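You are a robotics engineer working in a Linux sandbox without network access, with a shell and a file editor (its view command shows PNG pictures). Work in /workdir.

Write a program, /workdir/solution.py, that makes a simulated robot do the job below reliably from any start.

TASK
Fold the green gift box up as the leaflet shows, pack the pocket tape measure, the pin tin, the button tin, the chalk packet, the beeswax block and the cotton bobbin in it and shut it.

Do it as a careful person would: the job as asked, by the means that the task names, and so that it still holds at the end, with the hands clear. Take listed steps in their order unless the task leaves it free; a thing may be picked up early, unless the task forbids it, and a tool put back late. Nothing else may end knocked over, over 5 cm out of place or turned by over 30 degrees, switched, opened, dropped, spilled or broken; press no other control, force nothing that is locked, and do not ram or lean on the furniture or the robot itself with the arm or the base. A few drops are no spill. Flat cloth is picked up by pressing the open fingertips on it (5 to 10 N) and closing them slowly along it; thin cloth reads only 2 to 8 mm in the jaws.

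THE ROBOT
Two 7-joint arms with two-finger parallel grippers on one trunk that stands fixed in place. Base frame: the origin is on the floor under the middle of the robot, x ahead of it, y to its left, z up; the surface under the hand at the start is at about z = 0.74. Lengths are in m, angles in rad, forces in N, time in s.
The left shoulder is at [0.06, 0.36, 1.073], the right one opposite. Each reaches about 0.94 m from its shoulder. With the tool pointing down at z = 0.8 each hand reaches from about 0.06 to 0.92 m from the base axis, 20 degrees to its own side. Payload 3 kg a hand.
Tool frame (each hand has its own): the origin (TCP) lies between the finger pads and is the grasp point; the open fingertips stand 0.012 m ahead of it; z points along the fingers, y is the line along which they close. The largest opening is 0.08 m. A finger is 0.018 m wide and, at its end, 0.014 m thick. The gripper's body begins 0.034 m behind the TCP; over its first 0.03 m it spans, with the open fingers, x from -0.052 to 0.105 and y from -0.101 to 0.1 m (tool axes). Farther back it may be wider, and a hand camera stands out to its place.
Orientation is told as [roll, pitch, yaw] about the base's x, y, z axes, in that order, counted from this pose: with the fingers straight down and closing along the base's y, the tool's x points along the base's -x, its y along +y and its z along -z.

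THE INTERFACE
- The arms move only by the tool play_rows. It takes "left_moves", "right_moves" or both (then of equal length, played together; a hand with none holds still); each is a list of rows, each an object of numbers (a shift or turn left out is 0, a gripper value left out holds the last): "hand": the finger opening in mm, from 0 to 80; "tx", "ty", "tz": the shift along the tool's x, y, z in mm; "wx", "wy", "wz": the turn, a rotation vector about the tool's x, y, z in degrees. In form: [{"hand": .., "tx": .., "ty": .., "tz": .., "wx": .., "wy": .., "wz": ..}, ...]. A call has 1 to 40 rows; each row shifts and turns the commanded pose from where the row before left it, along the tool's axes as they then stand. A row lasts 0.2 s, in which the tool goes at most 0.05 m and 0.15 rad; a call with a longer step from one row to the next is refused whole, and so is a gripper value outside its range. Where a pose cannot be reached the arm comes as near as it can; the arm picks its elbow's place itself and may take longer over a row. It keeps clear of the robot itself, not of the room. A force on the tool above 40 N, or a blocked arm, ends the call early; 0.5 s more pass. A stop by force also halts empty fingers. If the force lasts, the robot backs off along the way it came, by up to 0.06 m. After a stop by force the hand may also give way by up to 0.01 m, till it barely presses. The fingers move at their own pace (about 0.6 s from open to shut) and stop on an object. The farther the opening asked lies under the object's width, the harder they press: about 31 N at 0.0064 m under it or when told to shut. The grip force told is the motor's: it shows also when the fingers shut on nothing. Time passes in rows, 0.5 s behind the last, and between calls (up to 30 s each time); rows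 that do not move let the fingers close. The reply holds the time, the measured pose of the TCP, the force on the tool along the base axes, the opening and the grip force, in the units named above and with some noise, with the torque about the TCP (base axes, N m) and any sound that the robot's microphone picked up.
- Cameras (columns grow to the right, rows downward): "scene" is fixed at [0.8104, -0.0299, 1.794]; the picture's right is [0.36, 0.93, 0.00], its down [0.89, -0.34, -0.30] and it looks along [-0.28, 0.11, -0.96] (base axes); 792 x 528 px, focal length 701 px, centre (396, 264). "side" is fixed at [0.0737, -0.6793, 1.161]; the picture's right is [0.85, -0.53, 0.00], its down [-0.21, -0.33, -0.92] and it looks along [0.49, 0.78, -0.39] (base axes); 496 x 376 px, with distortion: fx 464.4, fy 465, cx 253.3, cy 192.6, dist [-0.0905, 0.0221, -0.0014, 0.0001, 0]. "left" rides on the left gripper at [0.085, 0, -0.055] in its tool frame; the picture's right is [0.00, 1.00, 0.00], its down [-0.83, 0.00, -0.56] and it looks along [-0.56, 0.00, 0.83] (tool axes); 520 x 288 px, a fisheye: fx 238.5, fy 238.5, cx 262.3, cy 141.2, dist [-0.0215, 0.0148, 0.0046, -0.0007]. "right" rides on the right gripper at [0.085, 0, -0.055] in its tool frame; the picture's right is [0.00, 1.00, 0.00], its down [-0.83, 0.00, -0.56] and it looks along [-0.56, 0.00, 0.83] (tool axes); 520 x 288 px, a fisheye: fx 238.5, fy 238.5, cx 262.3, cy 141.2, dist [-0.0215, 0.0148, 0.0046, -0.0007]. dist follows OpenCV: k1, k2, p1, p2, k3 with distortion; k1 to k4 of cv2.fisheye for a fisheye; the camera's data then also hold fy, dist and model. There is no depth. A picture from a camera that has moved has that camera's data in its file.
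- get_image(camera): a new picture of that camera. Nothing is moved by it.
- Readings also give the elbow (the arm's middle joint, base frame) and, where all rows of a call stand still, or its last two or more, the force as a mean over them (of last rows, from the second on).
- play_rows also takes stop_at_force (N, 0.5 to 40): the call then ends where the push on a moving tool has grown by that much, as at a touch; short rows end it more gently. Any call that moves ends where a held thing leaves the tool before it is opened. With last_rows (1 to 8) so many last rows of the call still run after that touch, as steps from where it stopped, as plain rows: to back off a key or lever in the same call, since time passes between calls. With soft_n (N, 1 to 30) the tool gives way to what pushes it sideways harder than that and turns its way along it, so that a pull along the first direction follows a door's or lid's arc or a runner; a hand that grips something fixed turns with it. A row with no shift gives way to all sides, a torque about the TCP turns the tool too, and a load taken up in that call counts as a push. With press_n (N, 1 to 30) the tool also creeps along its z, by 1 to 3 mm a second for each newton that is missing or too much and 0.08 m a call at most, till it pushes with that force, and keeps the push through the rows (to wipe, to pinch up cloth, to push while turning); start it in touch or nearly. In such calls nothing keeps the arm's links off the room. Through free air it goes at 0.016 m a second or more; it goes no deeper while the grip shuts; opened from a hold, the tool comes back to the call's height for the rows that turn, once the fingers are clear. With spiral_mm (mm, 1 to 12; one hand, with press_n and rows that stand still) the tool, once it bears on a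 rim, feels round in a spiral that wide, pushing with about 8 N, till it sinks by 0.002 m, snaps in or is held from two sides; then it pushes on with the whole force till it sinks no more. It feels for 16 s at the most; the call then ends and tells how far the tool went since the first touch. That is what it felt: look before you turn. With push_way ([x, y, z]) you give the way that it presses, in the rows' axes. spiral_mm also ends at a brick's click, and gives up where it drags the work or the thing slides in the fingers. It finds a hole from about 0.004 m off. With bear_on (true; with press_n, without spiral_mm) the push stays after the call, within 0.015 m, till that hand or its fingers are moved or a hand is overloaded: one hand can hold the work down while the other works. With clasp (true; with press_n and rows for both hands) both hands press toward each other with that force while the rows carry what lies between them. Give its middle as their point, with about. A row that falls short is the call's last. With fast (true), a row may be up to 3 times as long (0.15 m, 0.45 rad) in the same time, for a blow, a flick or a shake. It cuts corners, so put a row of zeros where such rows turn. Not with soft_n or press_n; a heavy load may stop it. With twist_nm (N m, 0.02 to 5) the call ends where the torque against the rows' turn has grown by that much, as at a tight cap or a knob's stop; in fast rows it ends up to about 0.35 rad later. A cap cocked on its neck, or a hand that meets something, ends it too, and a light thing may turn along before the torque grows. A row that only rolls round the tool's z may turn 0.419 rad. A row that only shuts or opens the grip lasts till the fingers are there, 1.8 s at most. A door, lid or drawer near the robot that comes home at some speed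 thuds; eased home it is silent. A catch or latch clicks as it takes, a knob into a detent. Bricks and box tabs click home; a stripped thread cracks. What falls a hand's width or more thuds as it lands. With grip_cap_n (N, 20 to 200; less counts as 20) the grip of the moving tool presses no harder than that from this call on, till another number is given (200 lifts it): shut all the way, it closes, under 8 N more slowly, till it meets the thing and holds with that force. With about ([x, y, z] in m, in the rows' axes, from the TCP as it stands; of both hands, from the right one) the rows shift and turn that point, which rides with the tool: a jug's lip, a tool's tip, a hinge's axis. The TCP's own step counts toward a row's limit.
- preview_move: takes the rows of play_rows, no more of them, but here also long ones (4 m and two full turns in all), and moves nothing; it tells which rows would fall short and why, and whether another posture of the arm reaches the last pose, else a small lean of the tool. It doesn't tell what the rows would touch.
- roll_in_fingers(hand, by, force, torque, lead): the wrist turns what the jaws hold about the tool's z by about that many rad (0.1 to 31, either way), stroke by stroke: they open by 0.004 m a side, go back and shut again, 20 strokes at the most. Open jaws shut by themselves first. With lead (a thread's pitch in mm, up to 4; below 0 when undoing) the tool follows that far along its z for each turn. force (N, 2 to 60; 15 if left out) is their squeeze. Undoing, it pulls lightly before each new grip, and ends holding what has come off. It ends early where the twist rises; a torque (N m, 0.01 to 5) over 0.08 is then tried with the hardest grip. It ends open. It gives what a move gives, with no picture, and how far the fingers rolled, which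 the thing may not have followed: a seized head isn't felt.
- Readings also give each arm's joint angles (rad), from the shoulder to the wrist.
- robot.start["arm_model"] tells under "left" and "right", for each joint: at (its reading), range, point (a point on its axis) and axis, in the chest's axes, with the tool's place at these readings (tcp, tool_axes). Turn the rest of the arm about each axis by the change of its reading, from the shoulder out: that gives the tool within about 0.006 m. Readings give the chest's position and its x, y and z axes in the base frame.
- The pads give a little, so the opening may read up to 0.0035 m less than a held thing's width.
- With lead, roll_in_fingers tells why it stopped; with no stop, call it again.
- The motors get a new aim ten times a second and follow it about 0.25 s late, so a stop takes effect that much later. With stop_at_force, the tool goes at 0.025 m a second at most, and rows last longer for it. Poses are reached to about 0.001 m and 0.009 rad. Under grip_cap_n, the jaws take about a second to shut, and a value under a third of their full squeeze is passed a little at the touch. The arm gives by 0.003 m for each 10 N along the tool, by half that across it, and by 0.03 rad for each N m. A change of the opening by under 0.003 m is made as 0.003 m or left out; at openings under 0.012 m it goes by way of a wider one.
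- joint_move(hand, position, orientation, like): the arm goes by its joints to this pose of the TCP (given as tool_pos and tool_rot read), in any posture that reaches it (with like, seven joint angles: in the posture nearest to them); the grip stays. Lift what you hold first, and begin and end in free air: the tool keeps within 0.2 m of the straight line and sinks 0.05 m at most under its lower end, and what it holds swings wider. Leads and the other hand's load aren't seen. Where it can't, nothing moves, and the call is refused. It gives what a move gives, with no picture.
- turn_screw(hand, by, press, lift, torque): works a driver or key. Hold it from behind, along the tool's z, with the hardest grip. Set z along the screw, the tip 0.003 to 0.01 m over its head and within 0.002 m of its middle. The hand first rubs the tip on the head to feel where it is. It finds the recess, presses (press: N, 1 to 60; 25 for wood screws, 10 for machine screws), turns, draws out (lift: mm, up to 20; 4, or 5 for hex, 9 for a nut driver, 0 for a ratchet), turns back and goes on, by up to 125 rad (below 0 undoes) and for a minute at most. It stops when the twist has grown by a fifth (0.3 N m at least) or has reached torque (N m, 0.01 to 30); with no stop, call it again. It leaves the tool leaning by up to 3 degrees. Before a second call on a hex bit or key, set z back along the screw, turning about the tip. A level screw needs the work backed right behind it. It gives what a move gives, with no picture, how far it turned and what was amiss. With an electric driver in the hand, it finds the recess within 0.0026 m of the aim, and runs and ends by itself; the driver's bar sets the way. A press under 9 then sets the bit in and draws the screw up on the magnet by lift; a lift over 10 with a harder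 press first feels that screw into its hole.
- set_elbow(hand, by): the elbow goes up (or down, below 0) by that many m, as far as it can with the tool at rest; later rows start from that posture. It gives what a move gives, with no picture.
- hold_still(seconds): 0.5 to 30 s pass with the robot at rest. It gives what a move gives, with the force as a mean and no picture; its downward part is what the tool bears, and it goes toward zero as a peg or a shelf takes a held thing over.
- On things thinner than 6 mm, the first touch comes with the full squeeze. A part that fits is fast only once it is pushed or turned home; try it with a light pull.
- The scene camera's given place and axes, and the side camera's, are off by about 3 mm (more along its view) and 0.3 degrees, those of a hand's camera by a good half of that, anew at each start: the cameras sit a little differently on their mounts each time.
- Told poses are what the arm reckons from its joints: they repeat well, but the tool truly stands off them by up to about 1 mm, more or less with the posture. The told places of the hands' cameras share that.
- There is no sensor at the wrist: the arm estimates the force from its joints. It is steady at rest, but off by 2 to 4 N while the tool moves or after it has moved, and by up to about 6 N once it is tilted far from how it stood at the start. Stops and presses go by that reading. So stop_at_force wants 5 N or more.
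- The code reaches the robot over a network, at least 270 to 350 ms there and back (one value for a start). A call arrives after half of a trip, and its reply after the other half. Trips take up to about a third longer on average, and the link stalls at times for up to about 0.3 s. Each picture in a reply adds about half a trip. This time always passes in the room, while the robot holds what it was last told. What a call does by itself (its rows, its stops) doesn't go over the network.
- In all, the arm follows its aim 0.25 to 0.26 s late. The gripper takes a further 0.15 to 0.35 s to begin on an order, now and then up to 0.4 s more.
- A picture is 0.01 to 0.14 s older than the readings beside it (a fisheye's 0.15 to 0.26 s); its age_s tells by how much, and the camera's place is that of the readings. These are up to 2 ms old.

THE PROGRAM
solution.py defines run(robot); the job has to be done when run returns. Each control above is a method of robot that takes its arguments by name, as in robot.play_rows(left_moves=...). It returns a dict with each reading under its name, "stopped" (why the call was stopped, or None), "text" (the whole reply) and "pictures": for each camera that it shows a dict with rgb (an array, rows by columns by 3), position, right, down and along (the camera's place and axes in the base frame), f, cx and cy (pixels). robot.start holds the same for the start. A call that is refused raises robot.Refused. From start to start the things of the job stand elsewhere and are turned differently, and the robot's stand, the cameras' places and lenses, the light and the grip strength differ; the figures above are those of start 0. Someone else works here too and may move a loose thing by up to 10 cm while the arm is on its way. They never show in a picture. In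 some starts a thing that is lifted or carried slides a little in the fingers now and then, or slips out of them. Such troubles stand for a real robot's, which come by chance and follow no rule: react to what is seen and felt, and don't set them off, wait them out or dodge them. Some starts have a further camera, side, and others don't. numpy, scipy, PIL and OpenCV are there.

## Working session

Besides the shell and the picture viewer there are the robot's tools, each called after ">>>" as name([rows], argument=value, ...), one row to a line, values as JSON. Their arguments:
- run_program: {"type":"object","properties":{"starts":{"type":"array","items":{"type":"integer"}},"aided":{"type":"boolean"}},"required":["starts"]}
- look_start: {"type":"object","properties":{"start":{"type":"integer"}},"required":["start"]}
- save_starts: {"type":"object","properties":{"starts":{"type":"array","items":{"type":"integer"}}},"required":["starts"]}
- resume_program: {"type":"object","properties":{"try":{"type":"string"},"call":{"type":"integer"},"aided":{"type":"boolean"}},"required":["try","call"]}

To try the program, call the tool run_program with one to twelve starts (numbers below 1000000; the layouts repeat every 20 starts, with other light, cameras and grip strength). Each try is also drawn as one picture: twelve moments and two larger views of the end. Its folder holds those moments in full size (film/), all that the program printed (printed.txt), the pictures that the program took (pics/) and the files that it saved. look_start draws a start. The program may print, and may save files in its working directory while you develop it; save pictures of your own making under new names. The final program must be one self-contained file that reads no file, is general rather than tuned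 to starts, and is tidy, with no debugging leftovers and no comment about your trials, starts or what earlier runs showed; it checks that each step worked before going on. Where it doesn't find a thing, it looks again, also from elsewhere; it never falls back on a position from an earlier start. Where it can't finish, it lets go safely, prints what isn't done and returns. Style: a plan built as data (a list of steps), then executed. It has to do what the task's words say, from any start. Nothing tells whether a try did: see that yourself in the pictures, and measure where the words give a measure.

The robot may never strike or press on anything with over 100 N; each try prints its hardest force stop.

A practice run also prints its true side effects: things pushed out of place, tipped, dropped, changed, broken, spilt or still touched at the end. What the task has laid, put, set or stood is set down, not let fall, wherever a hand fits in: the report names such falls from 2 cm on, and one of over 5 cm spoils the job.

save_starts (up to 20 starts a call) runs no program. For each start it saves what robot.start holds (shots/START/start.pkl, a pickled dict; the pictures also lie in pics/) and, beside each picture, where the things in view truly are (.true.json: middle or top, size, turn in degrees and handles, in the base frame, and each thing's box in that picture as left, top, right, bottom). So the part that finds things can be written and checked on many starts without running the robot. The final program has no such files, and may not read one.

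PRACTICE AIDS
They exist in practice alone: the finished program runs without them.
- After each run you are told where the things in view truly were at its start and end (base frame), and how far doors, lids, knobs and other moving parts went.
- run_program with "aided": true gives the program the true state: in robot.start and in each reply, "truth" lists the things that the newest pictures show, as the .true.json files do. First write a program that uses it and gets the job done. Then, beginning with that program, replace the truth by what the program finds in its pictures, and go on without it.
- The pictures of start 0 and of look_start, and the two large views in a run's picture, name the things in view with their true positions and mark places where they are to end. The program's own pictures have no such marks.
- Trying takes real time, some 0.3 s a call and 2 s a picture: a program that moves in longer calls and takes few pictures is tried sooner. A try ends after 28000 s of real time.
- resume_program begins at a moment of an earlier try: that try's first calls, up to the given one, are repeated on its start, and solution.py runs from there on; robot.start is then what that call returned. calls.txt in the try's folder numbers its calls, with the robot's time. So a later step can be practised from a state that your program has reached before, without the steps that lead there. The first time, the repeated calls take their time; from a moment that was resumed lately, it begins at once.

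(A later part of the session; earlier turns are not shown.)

```bash
cd /workdir; sed -n 1061,1560p solution.py
```

```text
            job.looked = None
            push(job, hand, name, top, bite, **how)
    raise Trouble(f'the {name} does not stay folded')


def at_front(job, y, z, opening=0, lean=0):
    """The pose that brings the outer edge of the fingertip nearer to the lid to this place."""
    return job.pose((0, y, z), heading(0, 0, lean), (0, FINGER + opening / 2, TIP), opening)


def front_lies_out(job):
    """Whether the front wall covers the table before the box."""
    view = job.view('right')
    return view.marks(view.is_card, job.box.to_base(level_grid(-70, 0, -165, -140, CARD, 5))).mean() > 0.3


def raise_front(job, bite):
    """Lifts the front wall, with its inner half still straight, till it is nearly upright.

    A flat wall is first lifted by its cut edge and let back, so that the fingertip can then get in under that edge.
    """
    arms, edge, start = job.arms, -FLOOR_Y - FRONT, job.angle('front wall')

    def at(angle, inward, up, lean=0):
        x, z = free_edge(angle, FRONT)
        return at_front(job, inward - FLOOR_Y - x, z + up, lean=lean)

    arms.travel('right', at_front(job, edge - 9, 60), 130)
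    if start < 12:
        level = feel_table(job, 'right', at_front(job, edge - 6, 0))
        arms.move('right', [at_front(job, edge + y, level + 0.4) for y in (-6, bite)], 1.5)
        arms.move('right', [at(angle, np.interp(angle, (0, 10, 40, 60), (bite, bite + 2, bite + 2, 2)), level + 0.7,
                               np.interp(angle, (0.5, 4.5), (0, 18))) for angle in (*sweep(0, 6, 0.7), *sweep(8, 80, 2.5))])
        arms.wait(2)
        arms.move('right', [at(angle, (angle - 80) / 4, 0.7 + (80 - angle) / 12, 18) for angle in sweep(80, 30, 10)])
        start = 25
    start = max(start - 7, 10)
    arms.move('right', [at(start, -12, -9)], 20)
    arms.move('right', [at(angle, np.interp(angle, (40, 60), (3, 2)), -9) for angle in sweep(start, 80, 3)], 8)
    arms.wait(0.5)


def on_inner_wall(job, step, *places):
    """Leads the outer edge of the inner fingertip through these places, with the other finger outside of the front wall."""
    with suppress(Slipped):
        job.arms.move('right', [at_front(job, y, z, np.interp(z, (12, 30), (42, 56))) for y, z in places], step)


def roll_front(job):
    """Rolls the inner wall over the ears.

    The finger closes in on the wall's top as it goes round, which keeps the wall from leaning in. Near level it eases
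    off a few times, so that the ears, which the inner wall drags inward, spring back against the front wall.
    """
    on_inner_wall(job, 6, (-98, 99), (-72, 100), (-56, 93), (-45.5, 80), (-44.5, 70))
    for down, up in ((57, 65), (52, 61), (47, 57)):
        on_inner_wall(job, 4, (-43, down), (-43, down), (-44.5, up))
    on_inner_wall(job, 3, (-42, 45))


def roll_front_again(job):
    """Takes up a wall that has been rolled and has sprung back: one finger stands it up, the other rolls its inner half."""
    def at(angle, opening, roll):
        x, z = free_edge(angle, 42)
        return job.pose((0, -FLOOR_Y - x, z), heading(0, roll), (0, -opening / 2, TIP), opening)

    outside = at(32, 80, 0).shifted(job.box.axes @ (-18 * EY))
    job.arms.travel('right', outside.at_height(100), 130)
    job.arms.jaws('right', 80)
    with suppress(Slipped):
        job.arms.move('right', [outside], 12)
        job.arms.move('right', [at(angle, 80, np.interp(angle, (50, 90), (0, 35))) for angle in sweep(32, 90, 5)], 6)
        job.arms.move('right', [at(90, opening, 35) for opening in range(80, 39, -4)])
        job.arms.move('right', [at(90, 40, roll) for roll in sweep(35, 0, 4)])


def squeeze_front(job):
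    """Presses the inner wall down and squeezes it against the front wall. Returns whether the jaws felt it.

    The box is left free to follow the jaws, which rock as they squeeze so that the tabs ride over the floor.
    """
    arms = job.arms
    on_inner_wall(job, 3, (-44, 37), (-48, 30), (-47, 22), (-44, 12), (-42, 6))
    arms.move('left', [arms.pose('left').shifted(2.5 * EZ)], 4)
    with suppress(Trouble):
        arms.move('right', [at_front(job, -43, 6, 28)], 2)
    for start in (-72, -78, -79):
        rocking = zip(np.linspace(start, -80, 6), (-6, 6, -6, 6, -4, 0))
        with suppress(Trouble):
            arms.move('right', [job.pose((0, y, 6), heading(0, roll), opening=0) for y, roll in rocking], 1)
        arms.wait(1)
        if arms.opening('right') < 12:
            break
    squeezed = 4 < arms.opening('right') < 12
    arms.jaws('right', 40)
    arms.rise('right', 70, 20)
    return squeezed


def fold_front(job, station):
    """Folds the front wall over the ears and presses its two tabs into the floor's slots."""
    arms = job.arms
    for bite in (5.5, 6.5, 7.5, 7.5):
        if arms.clicks >= 2:
            break
        arms.bear('left', job.holding.force)
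        job.station('right', station)
        if front_lies_out(job):
            job.expect({'wall top': 0, 'inner wall': 0})
            job.inspect('right', station, 'front wall', most=56)
            raise_front(job, bite)
            if front_lies_out(job):
                continue
            roll_front(job)
        else:
            job.expect({'front wall': 48, 'wall top': 52, 'inner wall': 50})
            job.inspect('right', station)
            roll_front_again(job)
        if not squeeze_front(job):
            continue
        for x in (0, 50, -50):
            if arms.clicks < 2:
                arms.travel('right', job.pose((x, -77, 60), heading(0), opening=0), 80)
                arms.move('right', [job.pose((x, -77, 46), heading(0))], 2)
                arms.rise('right', 30)
    if arms.clicks < 2:
        raise Trouble('the tabs do not click into the floor')
    job.expect({name: 90 for name in ('far side', 'near side', 'far front ear', 'near front ear', 'front wall')})
    job.expect({'wall top': 82, 'inner wall': 98})
    job.looked = None


def lid_point(wall, lid, along, outside=CARD / 2):
    """Y and Z of the point that far along the lid from its crease, and that far outside of its middle plane."""
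    return np.array([FLOOR_Y + WALL * cos(wall) + along * cos(wall + lid) + outside * sin(wall + lid),
                     CARD / 2 + WALL * sin(wall) + along * sin(wall + lid) - outside * cos(wall + lid)])


def raise_back(job, station):
    """Bends the flap up, then lifts the lid by the flap's crease and pushes the back wall upright.

    A lid that already stands off the table is taken up from where it stands.
    """
    arms, hand = job.arms, 'left'

    def tip(y, z, lean=0, up_finger=0):
        return job.pose((0, y, z), heading(-90, -lean), (-9, 0, TIP - up_finger), 0)

    def at(angle, up_finger=1.5):
        radius = np.interp(angle, (0, 6, 32), (200.8, 199.5, 199)) - bite
        return tip(FLOOR_Y + radius * cos(angle), 2 + radius * sin(angle), np.interp(angle, (2, 15, 32), (0, 28, 55)), up_finger)

    def on_lid(*states):
        return [tip(*lid_point(wall, lid, along), lean) for wall, lid, along, lean in states]

    job.inspect(hand, station, 'back wall', 'flap')
    for bite in (0, 1.5, 3):
        y, z = lid_point(job.angle('back wall'), job.angle('lid'), FLAP_Y - LID_Y, 0)
        start = min(np.degrees(np.arctan2(z, y - FLOOR_Y)) - 6, 26)
        arms.travel(hand, tip(340, 90))
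        if start > 3:
            arms.move(hand, [at(start).shifted(job.box.axes @ (40 * EY))])
            arms.move(hand, [at(start)], 8)
        else:
            arms.move(hand, [tip(335, 8)])
            arms.move(hand, [tip(*(FLAP_Y, 0) + np.array(free_edge(angle, FLAP)), 11, np.interp(angle, (25, 60), (12, 6)))
                             for angle in sweep(25, 92, 5)], 10)
            arms.move(hand, [tip(286, 30, 11), tip(286, 14, 11), tip(287, 5, 11), tip(287, 0.8)], 3)
            arms.move(hand, [tip(283 - bite, 0.8)], 1)
            arms.wait(3)
        arms.move(hand, [at(angle) for angle in (*sweep(0.7, 5, 0.7), *sweep(6, 32, 2)) if start <= 3 or angle > start])
        arms.move(hand, [at(32, 28)], 4)
        arms.move(hand, on_lid((45, 13, 126, 50), (61, 12, 127, 40), (78, 12, 128, 30), (91, 16, 130, 25)), 8)
        arms.wait(5)
        arms.move(hand, on_lid((75, 12, 132, 30), (60, 10, 134, 40), (40, 5, 135, 50)), 12)
        arms.move(hand, [tip(280, 100, 50), tip(350, 200, 20)])
        job.expect({'lid': 5, 'flap': 52})
        job.inspect(hand, station, 'back wall', 'flap')
        if job.angle('back wall') > 34:
            return
    raise Trouble('the back wall does not rise')


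# ---------------------------------------------------------------- packing

TOP_VIEW = (0, -20, 170)
REACH = 790         # of the right wrist from its shoulder, seen from above


@dataclass
class Grip:
    yaw: float
    lean: float         # of the wrist toward the camera's side, which adds reach
    width: float        # of the thing between the fingers
    spare: float        # of the opening over that width

    def pose(self, middle, height):
        return Pose(np.array([*middle, TABLE + height]), heading(self.yaw) @ turn(EY, -self.lean), self.width + self.spare)


def room_at(job, points, without):
    """How far each point is from the box, the leaflet and the things on the table other than one."""
    heights, local = points[:, 2] - TABLE, job.box.to_box(points)
    gaps = [np.max([abs(local[:, 0]) - FLOOR_X - 2, abs(local[:, 1] - 110) - 194, heights - WALL - 2], 0)]
    if len(job.leaflet):
        gaps.append(cdist(points[:, :2], job.leaflet).min(1) + 0.5 * heights)
    for other in THINGS:
        if other is not without and other.name in job.places:
            gaps.append(np.maximum(cdist(points[:, :2], [job.places[other.name].middle])[:, 0] - other.radius, heights - other.size[2]))
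    return np.min(gaps, 0)


def choose_grip(job, thing, place):
    """The grip that is within reach and keeps best clear; if it can be, an upright one across the thing's width."""
    x, y = place.middle - SHOULDER['right']
    usual = np.degrees(np.arctan2(y, x)) + 10
    if thing.round:
        ways = [(usual + turned, thing.size[1]) for turned in range(-90, 91, 15)]
    else:
        ways = [(usual + wrap(place.yaw + turned - usual, 180), width) for turned, width in ((0, thing.size[1]), (90, thing.size[0]))]

    def merit(grip):
        pose, sides = grip.pose(place.middle, thing.size[2] + 1), np.array([1, -1])
        fingers = block((-9, 0, 9), np.outer(sides, (pose.opening / 2, pose.opening / 2 + FINGER)).ravel(), (TIP,))
        knuckles = block((-11, 11), sides * (pose.opening / 2 + 26), (-30,))
        body = np.vstack([block((-25, 25), range(-100, 101, 25), (-35,)), block((-52, 75, 105), (-20, 20), (-44,))])
        fingers, body = (room_at(job, part @ pose.rot.T + pose.pos, thing).min() for part in (np.vstack([fingers, knuckles]), body))
        beyond = np.linalg.norm((pose.pos - 219 * pose.rot[:, 2])[:2] - SHOULDER['right']) - REACH
        return (min(fingers, 10) + min(body, 10) + 4 * min(fingers, body, 0) - 3 * max(beyond, 0) + 0.1 * grip.spare
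                - 0.1 * grip.lean - 16 * (not packs(grip, thing)) - 0.01 * abs(grip.yaw - job.box.yaw - thing.grip))

    return max((Grip(yaw, lean, width, spare) for yaw, width in ways for lean in (0, 10, 18, 25) for spare in (10, 16, 24)), key=merit)


def packs(grip, thing):
    return grip.lean == 0 and grip.width == thing.size[1]


def set_down(job, pose, opening):
    """Lowers what the right hand holds to this pose or till it touches, and lets it go."""
    job.arms.move('right', [pose.shifted(24 * EZ)], 20)
    job.arms.move('right', [pose], 5, stop_at_force=8)
    job.arms.jaws('right', opening, 3)


def shift_aside(job, thing, place, grip):
    """Sets the held thing down on a free spot nearby, where a better grip can be had."""
    spots = level_grid(np.median(job.edge[:, 0]) + 70 if len(job.edge) else 500, 720, -380, 100, TABLE, 15).reshape(-1, 3)
    beyond = np.linalg.norm(spots[:, :2] - SHOULDER['right'], axis=1) - REACH + 60
    merits = np.minimum(room_at(job, spots, thing), 75) - np.maximum(beyond, 0) - 0.1 * np.linalg.norm(spots[:, :2] - place.middle, axis=1)
    middle = spots[merits.argmax(), :2]
    down = replace(grip.pose(middle, thing.size[2] + 1), opening=None)
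    job.arms.move('right', [job.arms.aim['right'].at_height(60), down.at_height(60)], 20)
    set_down(job, down, grip.width + 16)
    job.arms.rise('right', 80, 20)
    job.places[thing.name] = replace(place, middle=middle)


def pick(job, thing):
    """Takes the thing off the table with a grip that packs it. Returns the width of the grip."""
    arms, hand = job.arms, 'right'
    for aside in (0, 0, 40, -40, 0, 60, -60):
        if thing.name not in job.places:
            locate_things(job, [thing])
        place = job.places.pop(thing.name)
        grip = choose_grip(job, thing, place)
        reach = place.middle + (turn(EZ, grip.yaw) @ (45, aside, 0))[:2] - SHOULDER[hand]
        view = look_from(job, hand, *SHOULDER[hand] + reach * min(1, REACH / np.linalg.norm(reach)), 125, grip.yaw)
        seen = find_thing(view, thing, place.middle, 160)
        if not seen:
            continue
        turned = 0 if thing.round else wrap(seen.yaw - place.yaw, 180)
        if np.linalg.norm(seen.middle - place.middle) > 12 or abs(turned) > 12:
            job.places[thing.name] = seen
            continue
        grip.yaw += turned
        grasp = grip.pose(seen.middle, thing.size[2] + 1)
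        arms.move(hand, [replace(grasp.at_height(85), opening=grasp.opening), grasp.shifted(42 * EZ), grasp.shifted(40 * EZ)], 25)
        if not arms.move(hand, [grasp], 5, stop_at_force=9):
            arms.jaws(hand, 0, 7, grip_cap_n=20)
            width = arms.opening(hand)
            if -5 < width - grip.width < 4:
                if packs(grip, thing):
                    return width
                shift_aside(job, thing, seen, grip)
                continue
            arms.jaws(hand, grasp.opening, 3)
        arms.rise(hand, 80, 20)
    raise Trouble(f'the {thing.name} cannot be picked up')


def put(job, thing, width):
    """Carries the held thing into the box, sets it down and pushes it the last stretch."""
    arms, hand = job.arms, 'right'
    rot, (x, y), height = heading(thing.grip), thing.goal, thing.size[2] + 1 + CARD

    def at(x, z, opening=None):
        return job.pose((x, y, z), rot, (0, 0, 0), opening)

    origin, above = arms.aim[hand], at(x - thing.nudge, 84)
    try:
        arms.move(hand, [origin.at_height(84)], 20)
        arms.move(hand, [above, above], 25)
        if arms.opening(hand) < width - 8:
            raise Slipped(f'the {thing.name} slipped out of the fingers')
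        set_down(job, at(x - thing.nudge, height), width + 8)
    except Trouble:
        if abs(arms.opening(hand) - width) < 4:
            arms.travel(hand, origin.at_height(84), 84)
            set_down(job, origin, width + 12)
        raise
    on_floor = arms.pose(hand).pos[2] < TABLE + height + 6
    arms.rise(hand, 20, 10)
    if thing.nudge and on_floor:
        way = np.sign(thing.nudge)
        end = x - way * (thing.size[1] / 2 + FINGER)
        start = end - thing.nudge - 5 * way
        arms.move(hand, [at(start, height + 19, 0)] + [at(start, height + 19)] * 2, 8)
        arms.move(hand, [at(start, 23), at(end, 23), at(end - 4 * way, 23)], 6)
    arms.rise(hand, 90)


def packed(job, thing):
    """Whether the thing shows inside the box."""
    view = job.inspect('right', TOP_VIEW)
    job.looked = 'right', TOP_VIEW
    mask = view.coloured(*thing.colour) if thing.colour else (view.hsv[..., 1] < 0.25) & (view.hsv[..., 2] > 0.45)
    mask = cv2.morphologyEx(np.uint8(mask), cv2.MORPH_OPEN, np.ones((5, 5)))
    inside = job.box.to_base(level_grid(-86, 86, -72, 76, CARD + thing.size[2], 2))
    return 4 * view.marks(mask, inside).sum() > 0.25 * (thing.size[0] - 2 * thing.rim) * (thing.size[1] - 2 * thing.rim)


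def pack(job, thing):
    if job.looked == ('right', TOP_VIEW) or not packed(job, thing):
        put(job, thing, pick(job, thing))
        if not packed(job, thing):
            raise Trouble(f'the {thing.name} does not show in the box')


# ---------------------------------------------------------------- shutting

def measure_slide(job):
    """Finds the box anew while its lid is held half shut. Returns how far it has slid toward its front."""
    view, before = job.view('right'), job.box
    held = before.folded({'back wall': 89, 'lid': 66})
    starts = [replace(held, x=x, y=y) for x, y, _ in held.to_base([(0, -slid, 0) for slid in (0, 9, 18, 27)])]
    box, share = max((fit_box([view], start, ['back wall', 'lid']) for start in starts), key=lambda fit: fit[1])
    if share < 0.4:
        raise NotFound('the box does not look as it should')
    job.box = before.toward(box, 1)
    return box.to_box(before.to_base((0, FLOOR_Y, 0)))[1] - FLOOR_Y


def covered(job):
    """Whether the lid hides what is in the box."""
    job.station('left', PARKED['left'])
    job.station('right', (0, -130, 200))
    view, top = job.view('right'), job.box.to_base(level_grid(-70, 71, -60, 61, WALL + CARD, 5))
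    return view.marks(view.is_card, top).sum() > 3 * view.marks(1 - view.is_card, top).sum()


def shut(job):
    """The left hand brings the lid down while the right one tucks the flap in behind the front wall."""
    arms, span = job.arms, 80

    def on_lid(wall, lid, along, lean, opening=0, pad=False):
        return job.pose((0, *lid_point(wall, lid, along)), heading(0, -lean), (0, -opening / 2 - FINGER * (not pad), TIP), opening)

    def astride(lid):
        """One finger on the lid, the other behind the back wall, which keeps the box from sliding back."""
        slope, drop = 90 - lid, span / 4 - 7
        roll = slope + np.degrees(np.arcsin((CARD / 2 - 2.6 * sin(slope) + drop * cos(slope)) / span))
        return job.pose((0, FLOOR_Y + 2.6, WALL + CARD / 2 - drop), heading(0, -roll), (0, span / 2, TIP), span)

    def on_flap(lid, flap, along, away=0):
        way = 90 + lid + flap
        y, z = (lid_point(90, lid, FLAP_Y - LID_Y, 0) + along * np.array([cos(way), sin(way)])
                + (CARD / 2 + away) * np.array([sin(way), -cos(way)]))
        return from_front(y, z)

    def from_front(y, z):
        return job.pose((0, y, z), heading(90, 35), (-9, 0, TIP), 0)

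    arms.travel('left', job.pose((0, 335, 200), heading(0, -20), opening=0), 200)
    arms.move('left', [job.pose((0, 290, 120), heading(0, -45), (0, -FINGER, TIP)), on_lid(30, 6, 128, 52)])
    arms.move('left', [on_lid(50, 8, 128, 50), on_lid(70, 10, 128, 40), on_lid(90, 14, 128, 30), on_lid(91, 25, 128, 30)], 8)
    arms.move('left', [on_lid(91, 25, 128 - 0.525 * opening, 30, opening) for opening in range(0, 81, 4)])
    arms.move('left', [on_lid(91, lid, 86, 30, 80) for lid in (29, 34)], 4)
    arms.wait(1)
    job.holding = None
    arms.move('right', [arms.pose('right').shifted(job.box.axes @ way) for way in ((0, -3, 8), (0, -150, 20))], 15)
    arms.move('right', [job.pose((0, -190, 150), heading(90), (0, 0, 0), 0)])
    arms.move('left', [on_lid(90, lid, 86, 30, 80) for lid in range(36, 61, 4)] + [astride(69)], 4)
    job.expect({'back wall': 45, 'lid': 38})
    for _ in range(3):
        slid = measure_slide(job)
        if slid < 2:
            break
        span = max(54, span - slid / cos(30))
        arms.move('left', [astride(69)], 2)
    arms.move('right', [from_front(-150, 130), on_flap(69, 52, 32, 13)], 25)
    arms.move('right', [on_flap(69, flap, along) for flap, along in ((52, 32), (65, 31), (80, 29.5), (95, 28), (108, 26))], 3)
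    for lid, along in ((72, 25), (75, 22), (78, 18.5)):
        arms.play({'right': arms.aim['right'].line_to(on_flap(lid, 108, along), 0, 5),
                   'left': arms.aim['left'].line_to(astride(lid), 0, 5)})
    arms.move('right', [from_front(-90, 72)], 5)
    arms.move('right', [from_front(-200, 130)])
    arms.move('left', [astride(lid) for lid in (81, 85, 90, 92)], 3, stop_at_force=14 * 80 / span)
    pressing = arms.pose('left')
    level = (pressing.pos + pressing.rot @ (0, -span / 2, TIP))[2] < TABLE + WALL + CARD + 3
    arms.wait(6 if level else 0.5)
    arms.move('left', [arms.aim['left'].shifted(job.box.axes @ (0, 10, 20))], 5)
    arms.rise('left', 220)
    if not (level and covered(job)):
        raise Trouble('the lid does not stay shut')


# ---------------------------------------------------------------- the plan

ON_FLOOR = Hold('left', (0, 58, 0), 28, 22)
ON_LID = Hold('left', (0, 152, 0), 26, 18)
ON_LID_END = Hold('left', (14, 278, 0), 28, 22, low_elbow=True)
ON_LID_ROOT = Hold('right', (0, 152, 0), 27, 18)
ON_FRONT_WALL = Hold('right', (0, -78.5, 50), 17, 30)
BY_FRONT_WALL = Hold('right', (0, -77.5, 16))

FRONT_VIEW, TRAY_VIEW, BACK_VIEW, LID_VIEW = (0, -90, 190), (0, 90, 190), (0, 170, 190), (0, 330, 190)

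ROOM_FOR_TRAY = Room([(162, -55), (0, -210)], (30, 130), [(238, -65), (238, 0)], [(x, y) for x in (-10, 10) for y in (-205, -222)])
ROOM_FOR_LID = Room([(-56, 205), (0, 93)], (14, 278), [(226, 255), (200, 130)], [(x, -100) for x in range(-100, 101, 50)])


@dataclass
class Step:
    what: str
    hold: Hold
    action: callable
    arguments: tuple = ()
    options: dict = field(default_factory=dict)


def folding(what, hold, station, name, push, top, least, **how):
    return Step(what, hold, fold, (OTHER[hold.hand], station, name, push, top, least), how)


PLAN = [
    Step('find the blank and the things', None, survey),
    Step('slide the blank within reach', None, make_room, (ROOM_FOR_TRAY, ROOM_FOR_LID)),
    *[folding(f'start the {side} side', ON_FLOOR, (0, -170, 180), f'{side} side', push_panel, 62, 14, length=WALL, along=-55)
      for side in ('far', 'near')],
    *[folding(f'stand the {side} side up', ON_LID, FRONT_VIEW, f'{side} side', push_panel, 147, 78, length=WALL, along=0)
      for side in ('near', 'far')],
    *[folding(f'turn the {side} front ear in', ON_LID, FRONT_VIEW, f'{side} front ear', push_ear, 140, 72)
      for side in ('far', 'near')],
    Step('fold the front wall over the ears', ON_LID, fold_front, (FRONT_VIEW,)),
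    Step('slide the lid within reach', None, make_room, (ROOM_FOR_LID, ROOM_FOR_LID)),
    folding('turn the far back ear in', ON_FRONT_WALL, BACK_VIEW, 'far back ear', push_ear, 140, 72),
    folding('turn the near back ear in', ON_LID_END, TRAY_VIEW, 'near back ear', push_ear, 140, 72),
    folding('crease the near wing', ON_LID_END, TRAY_VIEW, 'near wing', push_panel, 161, 88, length=WING, along=202, lean=0),
    folding('crease the far wing', ON_LID_ROOT, LID_VIEW, 'far wing', push_panel, 161, 88, length=WING, along=250),
    folding('start the flap', ON_LID_ROOT, LID_VIEW, 'flap', push_panel, 55, 14, length=FLAP, along=0),
    Step('raise the back wall', BY_FRONT_WALL, raise_back, ((0, 330, 260),)),
    *[Step(f'pack the {thing.name}', None, pack, (thing,)) for thing in THINGS],
    Step('shut the lid', ON_FRONT_WALL, shut),
]


def carry_out(job, step, tries=5):
    for attempt in range(1, tries + 1):
        try:
            elbow_out = job.arms.left_elbow_out()
            if job.box and (elbow_out < 110 or elbow_out > 290 and step.hold != job.holding):
                job.take_hold(None)
                job.arms.rest('left')
            job.take_hold(step.hold)
            return step.action(job, *step.arguments, **step.options)
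        except (Trouble, job.robot.Refused) as trouble:
            print(f'{step.what}: {trouble}')
            job.clear()
            if attempt == tries:
                raise


def run(robot):
    job = Job(robot)
    for number, step in enumerate(PLAN):
        try:
            carry_out(job, step)
        except (Trouble, robot.Refused):
            print('Not done:', '; '.join(left.what for left in PLAN[number:]))
            return
    print('The box is folded, packed and shut.')
```

>>> run_program(starts=[540,541,543,544,546,548,549,550,551,554,557,559])

```text
start 540: the program ran to its end; ended at 1026 s after 404 calls; force stops 0; side effects: none; picture: runs/095_start540/film.png
truly, at the start (base frame, m): green gift box middle [0.57, 0.203, 0.741], turned -6.0 degrees; pocket tape measure middle [0.345, -0.193, 0.749], turned 38.0 degrees; green gift box inside top [0.57, 0.205, 0.743], turned -6.0 degrees; pin tin middle [0.495, -0.131, 0.748], turned -56.0 degrees; button tin middle [0.384, 0.005, 0.749], turned 121.0 degrees; chalk packet middle [0.639, -0.226, 0.748], turned -10.0 degrees; beeswax block middle [0.595, -0.056, 0.749], turned 3.0 degrees; cotton bobbin middle [0.477, -0.017, 0.749], turned 29.0 degrees; green gift box right side middle [0.686, 0.192, 0.741], turned to 0.0 degrees (shut 90.0, open 0.0); green gift box back wall middle [0.58, 0.31, 0.741], turned to -0.0 degrees (shut 90.0, open 0.0); green gift box front wall middle [0.56, 0.097, 0.741], turned to -0.0 degrees (shut 90.0, open 0.0); green gift box right back ear middle [0.696, 0.298, 0.741], turned to 0.0 degrees (shut 90.0, open 0.0); green gift box left side middle [0.454, 0.215, 0.741], turned to 0.0 degrees (shut 90.0, open 0.0); green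 gift box wall top middle [0.557, 0.069, 0.741], turned to -0.0 degrees (shut 90.0, open 0.0); green gift box right front ear middle [0.676, 0.085, 0.741], turned to -0.0 degrees (shut 90.0, open 0.0); green gift box left back ear middle [0.464, 0.32, 0.741], turned to 0.0 degrees (shut 90.0, open 0.0)
truly, at the end (base frame, m): green gift box middle [0.456, 0.149, 0.741], turned 2.0 degrees; pocket tape measure middle [0.404, 0.119, 0.752], turned 48.0 degrees; green gift box inside top [0.456, 0.15, 0.743], turned 2.0 degrees; pin tin middle [0.397, 0.182, 0.751], turned -88.0 degrees; button tin middle [0.512, 0.117, 0.752], turned 122.0 degrees; chalk packet middle [0.511, 0.187, 0.751], turned 92.0 degrees; beeswax block middle [0.451, 0.19, 0.752], turned 92.0 degrees; cotton bobbin middle [0.458, 0.128, 0.752], turned -34.0 degrees; green gift box wall top middle [0.459, 0.07, 0.792], turned to 82.5 degrees (shut 90.0, open 0.0); green gift box front wall middle [0.459, 0.067, 0.767], turned to 89.5 degrees (shut 90.0, open 0.0); green gift box inner wall middle [0.459, 0.074, 0.768], turned to 96.6 degrees (shut 90.0, open 0.0); green gift box lid flap middle [0.458, 0.078, 0.766], turned to 85.4 degrees (shut 90.0, open 0.0); green gift box right front ear middle [0.521, 0.073, 0.767], turned to 89.6 degrees (shut 90.0, open 0.0); green gift box left front ear middle [0.396, 0.068, 0.767], turned to 89.6 degrees (shut 90.0, open 0.0); green gift box lid middle [0.455, 0.156, 0.789], turned to 94.3 degrees (shut 90.0, open 0.0); green gift box left lid wing middle [0.371, 0.15, 0.77], turned to 98.6 degrees (shut 90.0, open 0.0)
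truly, parts that move: green gift box right side turns from 90 (shut) to 0 (open) degrees: 0 at the start, 0 to 139.6 on the way, 89.6 at the end; green gift box back wall turns from 90 (shut) to 0 (open) degrees: -0 at the start, -1 to 90.5 on the way, 87.6 at the end; green gift box front wall turns from 90 (shut) to 0 (open) degrees: -0 at the start, -0 to 91.6 on the way, 89.5 at the end; green gift box right back ear turns from 90 (shut) to 0 (open) degrees: 0 at the start, -7.5 to 144.5 on the way, 89.5 at the end; green gift box left side turns from 90 (shut) to 0 (open) degrees: 0 at the start, 0 to 140.5 on the way, 89.6 at the end; green gift box wall top turns from 90 (shut) to 0 (open) degrees: -0 at the start, -0 to 96.9 on the way, 82.5 at the end; green gift box right front ear turns from 90 (shut) to 0 (open) degrees: -0 at the start, -7.2 to 138.9 on the way, 89.6 at the end; green gift box left back ear turns from 90 (shut) to 0 (open) degrees: 0 at the start, -9.4 to 144 on the way, 89.5 at the end
The box is folded, packed and shut.

start 541: the program ran to its end; ended at 989 s after 411 calls; force stops 0; side effects: none; picture: runs/095_start541/film.png
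truly, at the start (base frame, m): green gift box middle [0.545, 0.175, 0.741], turned 32.0 degrees; pocket tape measure middle [0.443, -0.095, 0.749], turned -76.0 degrees; green gift box inside top [0.544, 0.176, 0.743], turned 32.0 degrees; pin tin middle [0.418, -0.321, 0.748], turned 5.0 degrees; button tin middle [0.366, 0.009, 0.749], turned -155.0 degrees; chalk packet middle [0.59, -0.114, 0.748], turned -116.0 degrees; beeswax block middle [0.694, -0.125, 0.749], turned -108.0 degrees; cotton bobbin middle [0.486, -0.265, 0.749], turned 166.0 degrees; green gift box front wall middle [0.602, 0.085, 0.741], turned to -0.0 degrees (shut 90.0, open 0.0); green gift box left side middle [0.446, 0.112, 0.741], turned to 0.0 degrees (shut 90.0, open 0.0); green gift box left front ear middle [0.504, 0.022, 0.741], turned to -0.0 degrees (shut 90.0, open 0.0); green gift box wall top middle [0.617, 0.061, 0.741], turned to -0.0 degrees (shut 90.0, open 0.0); green gift box inner wall middle [0.632, 0.037, 0.741], turned to -0.0 degrees (shut 90.0, open 0.0); green gift box back wall middle [0.488, 0.265, 0.741], turned to -0.0 degrees (shut 90.0, open 0.0); green gift box right side middle [0.643, 0.237, 0.741], turned to 0.0 degrees (shut 90.0, open 0.0); green gift box left back ear middle [0.39, 0.202, 0.741], turned to 0.0 degrees (shut 90.0, open 0.0)
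truly, at the end (base frame, m): green gift box middle [0.514, 0.104, 0.741], turned 1.0 degrees; pocket tape measure middle [0.462, 0.076, 0.752], turned -80.0 degrees; green gift box inside top [0.514, 0.105, 0.743], turned 1.0 degrees; pin tin middle [0.47, 0.141, 0.751], turned 92.0 degrees; button tin middle [0.568, 0.076, 0.752], turned -137.0 degrees; chalk packet middle [0.57, 0.141, 0.751], turned -89.0 degrees; beeswax block middle [0.513, 0.146, 0.752], turned -89.0 degrees; cotton bobbin middle [0.515, 0.083, 0.752], turned 159.0 degrees; green gift box wall top middle [0.516, 0.025, 0.792], turned to 81.5 degrees (shut 90.0, open 0.0); green gift box front wall middle [0.516, 0.022, 0.767], turned to 89.5 degrees (shut 90.0, open 0.0); green gift box inner wall middle [0.516, 0.029, 0.768], turned to 97.6 degrees (shut 90.0, open 0.0); green gift box lid flap middle [0.515, 0.034, 0.767], turned to 85.8 degrees (shut 90.0, open 0.0); green gift box right front ear middle [0.578, 0.026, 0.767], turned to 89.6 degrees (shut 90.0, open 0.0); green gift box left front ear middle [0.453, 0.024, 0.767], turned to 89.6 degrees (shut 90.0, open 0.0); green gift box lid middle [0.514, 0.111, 0.789], turned to 94.0 degrees (shut 90.0, open 0.0); green gift box right lid wing middle [0.601, 0.109, 0.77], turned to 91.2 degrees (shut 90.0, open 0.0)
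truly, parts that move: green gift box front wall turns from 90 (shut) to 0 (open) degrees: -0 at the start, -0 to 92.5 on the way, 89.5 at the end; green gift box left side turns from 90 (shut) to 0 (open) degrees: 0 at the start, 0 to 140.4 on the way, 89.5 at the end; green gift box left front ear turns from 90 (shut) to 0 (open) degrees: -0 at the start, -8.9 to 139.5 on the way, 89.6 at the end; green gift box wall top turns from 90 (shut) to 0 (open) degrees: -0 at the start, -0 to 96.8 on the way, 81.5 at the end; green gift box inner wall turns from 90 (shut) to 0 (open) degrees: -0 at the start, -0 to 104.9 on the way, 97.6 at the end; green gift box back wall turns from 90 (shut) to 0 (open) degrees: -0 at the start, -0.8 to 90.5 on the way, 87.6 at the end; green gift box right side turns from 90 (shut) to 0 (open) degrees: 0 at the start, 0 to 138.9 on the way, 89.5 at the end; green gift box left back ear turns from 90 (shut) to 0 (open) degrees: 0 at the start, -9.2 to 144 on the way, 89.6 at the end
The box is folded, packed and shut.

start 543: the program ran to its end; ended at 1041 s after 440 calls; force stops 0; side effects: none; picture: runs/095_start543/film.png
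truly, at the start (base frame, m): green gift box middle [0.625, 0.158, 0.741], turned 13.0 degrees; pocket tape measure middle [0.491, -0.087, 0.749], turned -138.0 degrees; green gift box inside top [0.625, 0.16, 0.743], turned 13.0 degrees; pin tin middle [0.487, -0.184, 0.748], turned 106.0 degrees; button tin middle [0.834, -0.129, 0.749], turned -76.0 degrees; chalk packet middle [0.72, -0.155, 0.748], turned 31.0 degrees; beeswax block middle [0.637, -0.157, 0.749], turned 89.0 degrees; cotton bobbin middle [0.629, -0.264, 0.749], turned 112.0 degrees; green gift box left side middle [0.511, 0.133, 0.741], turned to 0.0 degrees (shut 90.0, open 0.0); green gift box left back ear middle [0.488, 0.236, 0.741], turned to 0.0 degrees (shut 90.0, open 0.0); green gift box left front ear middle [0.535, 0.028, 0.741], turned to -0.0 degrees (shut 90.0, open 0.0); green gift box back wall middle [0.602, 0.262, 0.741], turned to -0.0 degrees (shut 90.0, open 0.0); green gift box front wall middle [0.648, 0.054, 0.741], turned to -0.0 degrees (shut 90.0, open 0.0); green gift box left lid wing middle [0.475, 0.341, 0.741], turned to 0.0 degrees (shut 90.0, open 0.0); green gift box wall top middle [0.655, 0.026, 0.741], turned to -0.0 degrees (shut 90.0, open 0.0); green gift box lid middle [0.58, 0.361, 0.741], turned to 0.0 degrees (shut 90.0, open 0.0)
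truly, at the end (base frame, m): green gift box middle [0.509, 0.112, 0.741], turned -5.0 degrees; pocket tape measure middle [0.456, 0.089, 0.752], turned -140.0 degrees; green gift box inside top [0.509, 0.113, 0.743], turned -5.0 degrees; pin tin middle [0.456, 0.154, 0.751], turned 85.0 degrees; button tin middle [0.559, 0.077, 0.752], turned -69.0 degrees; chalk packet middle [0.569, 0.145, 0.751], turned 85.0 degrees; beeswax block middle [0.514, 0.155, 0.752], turned 85.0 degrees; cotton bobbin middle [0.51, 0.094, 0.752], turned 114.0 degrees; green gift box wall top middle [0.502, 0.034, 0.792], turned to 84.8 degrees (shut 90.0, open 0.0); green gift box front wall middle [0.502, 0.03, 0.767], turned to 89.4 degrees (shut 90.0, open 0.0); green gift box inner wall middle [0.503, 0.037, 0.768], turned to 94.3 degrees (shut 90.0, open 0.0); green gift box lid flap middle [0.503, 0.042, 0.768], turned to 86.2 degrees (shut 90.0, open 0.0); green gift box right front ear middle [0.565, 0.028, 0.767], turned to 89.6 degrees (shut 90.0, open 0.0); green gift box left front ear middle [0.44, 0.039, 0.767], turned to 89.6 degrees (shut 90.0, open 0.0); green gift box lid middle [0.51, 0.119, 0.79], turned to 93.5 degrees (shut 90.0, open 0.0); green gift box right lid wing middle [0.596, 0.109, 0.771], turned to 90.1 degrees (shut 90.0, open 0.0)
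truly, parts that move: green gift box left side turns from 90 (shut) to 0 (open) degrees: 0 at the start, 0 to 140.6 on the way, 89.4 at the end; green gift box left back ear turns from 90 (shut) to 0 (open) degrees: 0 at the start, -9.6 to 144.2 on the way, 89.4 at the end; green gift box left front ear turns from 90 (shut) to 0 (open) degrees: -0 at the start, -9.4 to 140.4 on the way, 89.6 at the end; green gift box back wall turns from 90 (shut) to 0 (open) degrees: -0 at the start, -0.4 to 90.5 on the way, 87.5 at the end; green gift box front wall turns from 90 (shut) to 0 (open) degrees: -0 at the start, -0 to 92.2 on the way, 89.4 at the end; green gift box left lid wing turns from 90 (shut) to 0 (open) degrees: 0 at the start, 0 to 156 on the way, 91.1 at the end; green gift box wall top turns from 90 (shut) to 0 (open) degrees: -0 at the start, -0 to 97.1 on the way, 84.8 at the end; green gift box lid turns from 90 (shut) to 0 (open) degrees: 0 at the start, 0 to 93.5 on the way, 93.5 at the end
The box is folded, packed and shut.

start 544: the program ran to its end; ended at 934 s after 373 calls; force stops 0; side effects: none; picture: runs/095_start544/film.png
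truly, at the start (base frame, m): green gift box middle [0.505, 0.113, 0.741], turned -20.0 degrees; pocket tape measure middle [0.377, -0.201, 0.749], turned -119.0 degrees; green gift box inside top [0.505, 0.114, 0.743], turned -20.0 degrees; pin tin middle [0.681, -0.375, 0.748], turned -20.0 degrees; button tin middle [0.495, -0.259, 0.749], turned -167.0 degrees; chalk packet middle [0.603, -0.255, 0.748], turned -126.0 degrees; beeswax block middle [0.451, -0.399, 0.749], turned 111.0 degrees; cotton bobbin middle [0.535, -0.14, 0.749], turned 131.0 degrees; green gift box front wall middle [0.468, 0.012, 0.741], turned to -0.0 degrees (shut 90.0, open 0.0); green gift box wall top middle [0.459, -0.014, 0.741], turned to -0.0 degrees (shut 90.0, open 0.0); green gift box inner wall middle [0.449, -0.041, 0.741], turned to -0.0 degrees (shut 90.0, open 0.0); green gift box right front ear middle [0.577, -0.028, 0.741], turned to -0.0 degrees (shut 90.0, open 0.0); green gift box left front ear middle [0.359, 0.052, 0.741], turned to -0.0 degrees (shut 90.0, open 0.0); green gift box right side middle [0.614, 0.073, 0.741], turned to 0.0 degrees (shut 90.0, open 0.0); green gift box left side middle [0.395, 0.153, 0.741], turned to 0.0 degrees (shut 90.0, open 0.0); green gift box back wall middle [0.541, 0.213, 0.741], turned to -0.0 degrees (shut 90.0, open 0.0)
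truly, at the end (base frame, m): green gift box middle [0.5, 0.09, 0.741], turned -3.0 degrees; pocket tape measure middle [0.448, 0.066, 0.752], turned -114.0 degrees; green gift box inside top [0.501, 0.092, 0.743], turned -3.0 degrees; pin tin middle [0.446, 0.127, 0.751], turned 87.0 degrees; button tin middle [0.554, 0.057, 0.752], turned -160.0 degrees; chalk packet middle [0.559, 0.125, 0.751], turned -93.0 degrees; beeswax block middle [0.506, 0.13, 0.752], turned -93.0 degrees; cotton bobbin middle [0.501, 0.07, 0.752], turned 139.0 degrees; green gift box wall top middle [0.496, 0.012, 0.792], turned to 84.7 degrees (shut 90.0, open 0.0); green gift box front wall middle [0.496, 0.008, 0.767], turned to 89.4 degrees (shut 90.0, open 0.0); green gift box inner wall middle [0.496, 0.016, 0.768], turned to 94.5 degrees (shut 90.0, open 0.0); green gift box lid flap middle [0.497, 0.02, 0.767], turned to 85.9 degrees (shut 90.0, open 0.0); green gift box right front ear middle [0.558, 0.008, 0.767], turned to 89.6 degrees (shut 90.0, open 0.0); green gift box left front ear middle [0.434, 0.015, 0.767], turned to 89.6 degrees (shut 90.0, open 0.0); green gift box lid middle [0.501, 0.097, 0.79], turned to 93.8 degrees (shut 90.0, open 0.0); green gift box right lid wing middle [0.588, 0.09, 0.77], turned to 89.5 degrees (shut 90.0, open 0.0)
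truly, parts that move: green gift box front wall turns from 90 (shut) to 0 (open) degrees: -0 at the start, -0 to 90.6 on the way, 89.4 at the end; green gift box wall top turns from 90 (shut) to 0 (open) degrees: -0 at the start, -0 to 96.1 on the way, 84.7 at the end; green gift box inner wall turns from 90 (shut) to 0 (open) degrees: -0 at the start, -0 to 108.1 on the way, 94.5 at the end; green gift box right front ear turns from 90 (shut) to 0 (open) degrees: -0 at the start, -6.4 to 141.4 on the way, 89.6 at the end; green gift box left front ear turns from 90 (shut) to 0 (open) degrees: -0 at the start, -11.7 to 138.2 on the way, 89.6 at the end; green gift box right side turns from 90 (shut) to 0 (open) degrees: 0 at the start, 0 to 138.9 on the way, 89.5 at the end; green gift box left side turns from 90 (shut) to 0 (open) degrees: 0 at the start, 0 to 141.7 on the way, 89.5 at the end; green gift box back wall turns from 90 (shut) to 0 (open) degrees: -0 at the start, -0.7 to 90.5 on the way, 87.6 at the end
The box is folded, packed and shut.

start 546: the program ran to its end; ended at 982 s after 385 calls; force stops 0; side effects: none; picture: runs/095_start546/film.png
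truly, at the start (base frame, m): green gift box middle [0.466, 0.037, 0.741], turned 12.0 degrees; pocket tape measure middle [0.6, -0.256, 0.749], turned 162.0 degrees; green gift box inside top [0.466, 0.039, 0.743], turned 12.0 degrees; pin tin middle [0.304, -0.157, 0.748], turned -22.0 degrees; button tin middle [0.35, -0.27, 0.749], turned 56.0 degrees; chalk packet middle [0.502, -0.253, 0.748], turned 55.0 degrees; beeswax block middle [0.417, -0.348, 0.749], turned 55.0 degrees; cotton bobbin middle [0.514, -0.385, 0.749], turned 59.0 degrees; green gift box right side middle [0.581, 0.062, 0.741], turned to 0.0 degrees (shut 90.0, open 0.0); green gift box front wall middle [0.489, -0.067, 0.741], turned to -0.0 degrees (shut 90.0, open 0.0); green gift box right front ear middle [0.603, -0.043, 0.741], turned to -0.0 degrees (shut 90.0, open 0.0); green gift box wall top middle [0.495, -0.095, 0.741], turned to -0.0 degrees (shut 90.0, open 0.0); green gift box inner wall middle [0.501, -0.122, 0.741], turned to -0.0 degrees (shut 90.0, open 0.0); green gift box back wall middle [0.444, 0.142, 0.741], turned to -0.0 degrees (shut 90.0, open 0.0); green gift box right back ear middle [0.558, 0.166, 0.741], turned to 0.0 degrees (shut 90.0, open 0.0); green gift box left side middle [0.352, 0.013, 0.741], turned to 0.0 degrees (shut 90.0, open 0.0)
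truly, at the end (base frame, m): green gift box middle [0.447, 0.134, 0.741], turned 5.0 degrees; pocket tape measure middle [0.401, 0.102, 0.752], turned 158.0 degrees; green gift box inside top [0.447, 0.135, 0.743], turned 5.0 degrees; pin tin middle [0.388, 0.165, 0.751], turned 95.0 degrees; button tin middle [0.505, 0.107, 0.752], turned 51.0 degrees; chalk packet middle [0.501, 0.177, 0.751], turned 95.0 degrees; beeswax block middle [0.445, 0.176, 0.752], turned 95.0 degrees; cotton bobbin middle [0.453, 0.116, 0.752], turned 56.0 degrees; green gift box wall top middle [0.454, 0.056, 0.792], turned to 85.0 degrees (shut 90.0, open 0.0); green gift box lid flap middle [0.453, 0.064, 0.77], turned to 87.0 degrees (shut 90.0, open 0.0); green gift box front wall middle [0.454, 0.052, 0.767], turned to 89.4 degrees (shut 90.0, open 0.0); green gift box inner wall middle [0.454, 0.059, 0.767], turned to 94.1 degrees (shut 90.0, open 0.0); green gift box left front ear middle [0.392, 0.05, 0.767], turned to 89.6 degrees (shut 90.0, open 0.0); green gift box right front ear middle [0.516, 0.061, 0.767], turned to 89.6 degrees (shut 90.0, open 0.0); green gift box lid middle [0.447, 0.141, 0.791], turned to 92.7 degrees (shut 90.0, open 0.0); green gift box left lid wing middle [0.363, 0.13, 0.772], turned to 99.3 degrees (shut 90.0, open 0.0)
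truly, parts that move: green gift box right side turns from 90 (shut) to 0 (open) degrees: 0 at the start, 0 to 140.1 on the way, 89.3 at the end; green gift box front wall turns from 90 (shut) to 0 (open) degrees: -0 at the start, -0 to 91.3 on the way, 89.4 at the end; green gift box right front ear turns from 90 (shut) to 0 (open) degrees: -0 at the start, -8.2 to 141.1 on the way, 89.6 at the end; green gift box wall top turns from 90 (shut) to 0 (open) degrees: -0 at the start, -0 to 96.7 on the way, 85 at the end; green gift box inner wall turns from 90 (shut) to 0 (open) degrees: -0 at the start, -0 to 100.5 on the way, 94.1 at the end; green gift box back wall turns from 90 (shut) to 0 (open) degrees: -0 at the start, -0.6 to 90.5 on the way, 87.5 at the end; green gift box right back ear turns from 90 (shut) to 0 (open) degrees: 0 at the start, -8.5 to 144.4 on the way, 89.6 at the end; green gift box left side turns from 90 (shut) to 0 (open) degrees: 0 at the start, 0 to 141.9 on the way, 89.3 at the end
The box is folded, packed and shut.

start 548: the program ran to its end; ended at 1046 s after 406 calls; force stops 1, the hardest at 40 N; side effects: none; picture: runs/095_start548/film.png
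truly, at the start (base frame, m): green gift box middle [0.39, 0.113, 0.741], turned 7.0 degrees; pocket tape measure middle [0.475, -0.134, 0.749], turned 127.0 degrees; green gift box inside top [0.389, 0.115, 0.743], turned 7.0 degrees; pin tin middle [0.318, -0.18, 0.748], turned -145.0 degrees; button tin middle [0.539, -0.347, 0.749], turned 169.0 degrees; chalk packet middle [0.567, -0.261, 0.748], turned -68.0 degrees; beeswax block middle [0.568, -0.111, 0.749], turned -63.0 degrees; cotton bobbin middle [0.379, -0.286, 0.749], turned 94.0 degrees; green gift box right side middle [0.505, 0.128, 0.741], turned to 0.0 degrees (shut 90.0, open 0.0); green gift box right front ear middle [0.519, 0.021, 0.741], turned to -0.0 degrees (shut 90.0, open 0.0); green gift box right back ear middle [0.492, 0.233, 0.741], turned to 0.0 degrees (shut 90.0, open 0.0); green gift box front wall middle [0.403, 0.007, 0.741], turned to -0.0 degrees (shut 90.0, open 0.0); green gift box back wall middle [0.376, 0.219, 0.741], turned to -0.0 degrees (shut 90.0, open 0.0); green gift box wall top middle [0.406, -0.021, 0.741], turned to -0.0 degrees (shut 90.0, open 0.0); green gift box right lid wing middle [0.469, 0.336, 0.741], turned to 0.0 degrees (shut 90.0, open 0.0); green gift box inner wall middle [0.41, -0.048, 0.741], turned to -0.0 degrees (shut 90.0, open 0.0)
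truly, at the end (base frame, m): green gift box middle [0.437, 0.126, 0.741], turned -1.0 degrees; pocket tape measure middle [0.384, 0.097, 0.752], turned 135.0 degrees; green gift box inside top [0.437, 0.128, 0.743], turned -1.0 degrees; pin tin middle [0.379, 0.165, 0.751], turned -91.0 degrees; button tin middle [0.488, 0.092, 0.752], turned 171.0 degrees; chalk packet middle [0.494, 0.161, 0.751], turned -91.0 degrees; beeswax block middle [0.436, 0.166, 0.752], turned -90.0 degrees; cotton bobbin middle [0.438, 0.105, 0.752], turned 100.0 degrees; green gift box wall top middle [0.437, 0.047, 0.792], turned to 84.6 degrees (shut 90.0, open 0.0); green gift box front wall middle [0.436, 0.044, 0.767], turned to 89.4 degrees (shut 90.0, open 0.0); green gift box inner wall middle [0.437, 0.051, 0.768], turned to 94.5 degrees (shut 90.0, open 0.0); green gift box lid flap middle [0.437, 0.056, 0.768], turned to 86.3 degrees (shut 90.0, open 0.0); green gift box left front ear middle [0.374, 0.048, 0.767], turned to 89.6 degrees (shut 90.0, open 0.0); green gift box right front ear middle [0.499, 0.047, 0.767], turned to 89.6 degrees (shut 90.0, open 0.0); green gift box lid middle [0.437, 0.133, 0.79], turned to 93.4 degrees (shut 90.0, open 0.0); green gift box left lid wing middle [0.352, 0.131, 0.771], turned to 96.2 degrees (shut 90.0, open 0.0)
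truly, parts that move: green gift box right side turns from 90 (shut) to 0 (open) degrees: 0 at the start, 0 to 140.7 on the way, 89.4 at the end; green gift box right front ear turns from 90 (shut) to 0 (open) degrees: -0 at the start, -9.4 to 138.8 on the way, 89.6 at the end; green gift box right back ear turns from 90 (shut) to 0 (open) degrees: 0 at the start, -9.7 to 143.3 on the way, 89.6 at the end; green gift box front wall turns from 90 (shut) to 0 (open) degrees: -0 at the start, -0 to 92 on the way, 89.4 at the end; green gift box back wall turns from 90 (shut) to 0 (open) degrees: -0 at the start, -0.9 to 90.5 on the way, 87.5 at the end; green gift box wall top turns from 90 (shut) to 0 (open) degrees: -0 at the start, -0 to 96.9 on the way, 84.6 at the end; green gift box right lid wing turns from 90 (shut) to 0 (open) degrees: 0 at the start, 0 to 153.9 on the way, 90.1 at the end; green gift box inner wall turns from 90 (shut) to 0 (open) degrees: -0 at the start, -0 to 100.8 on the way, 94.5 at the end
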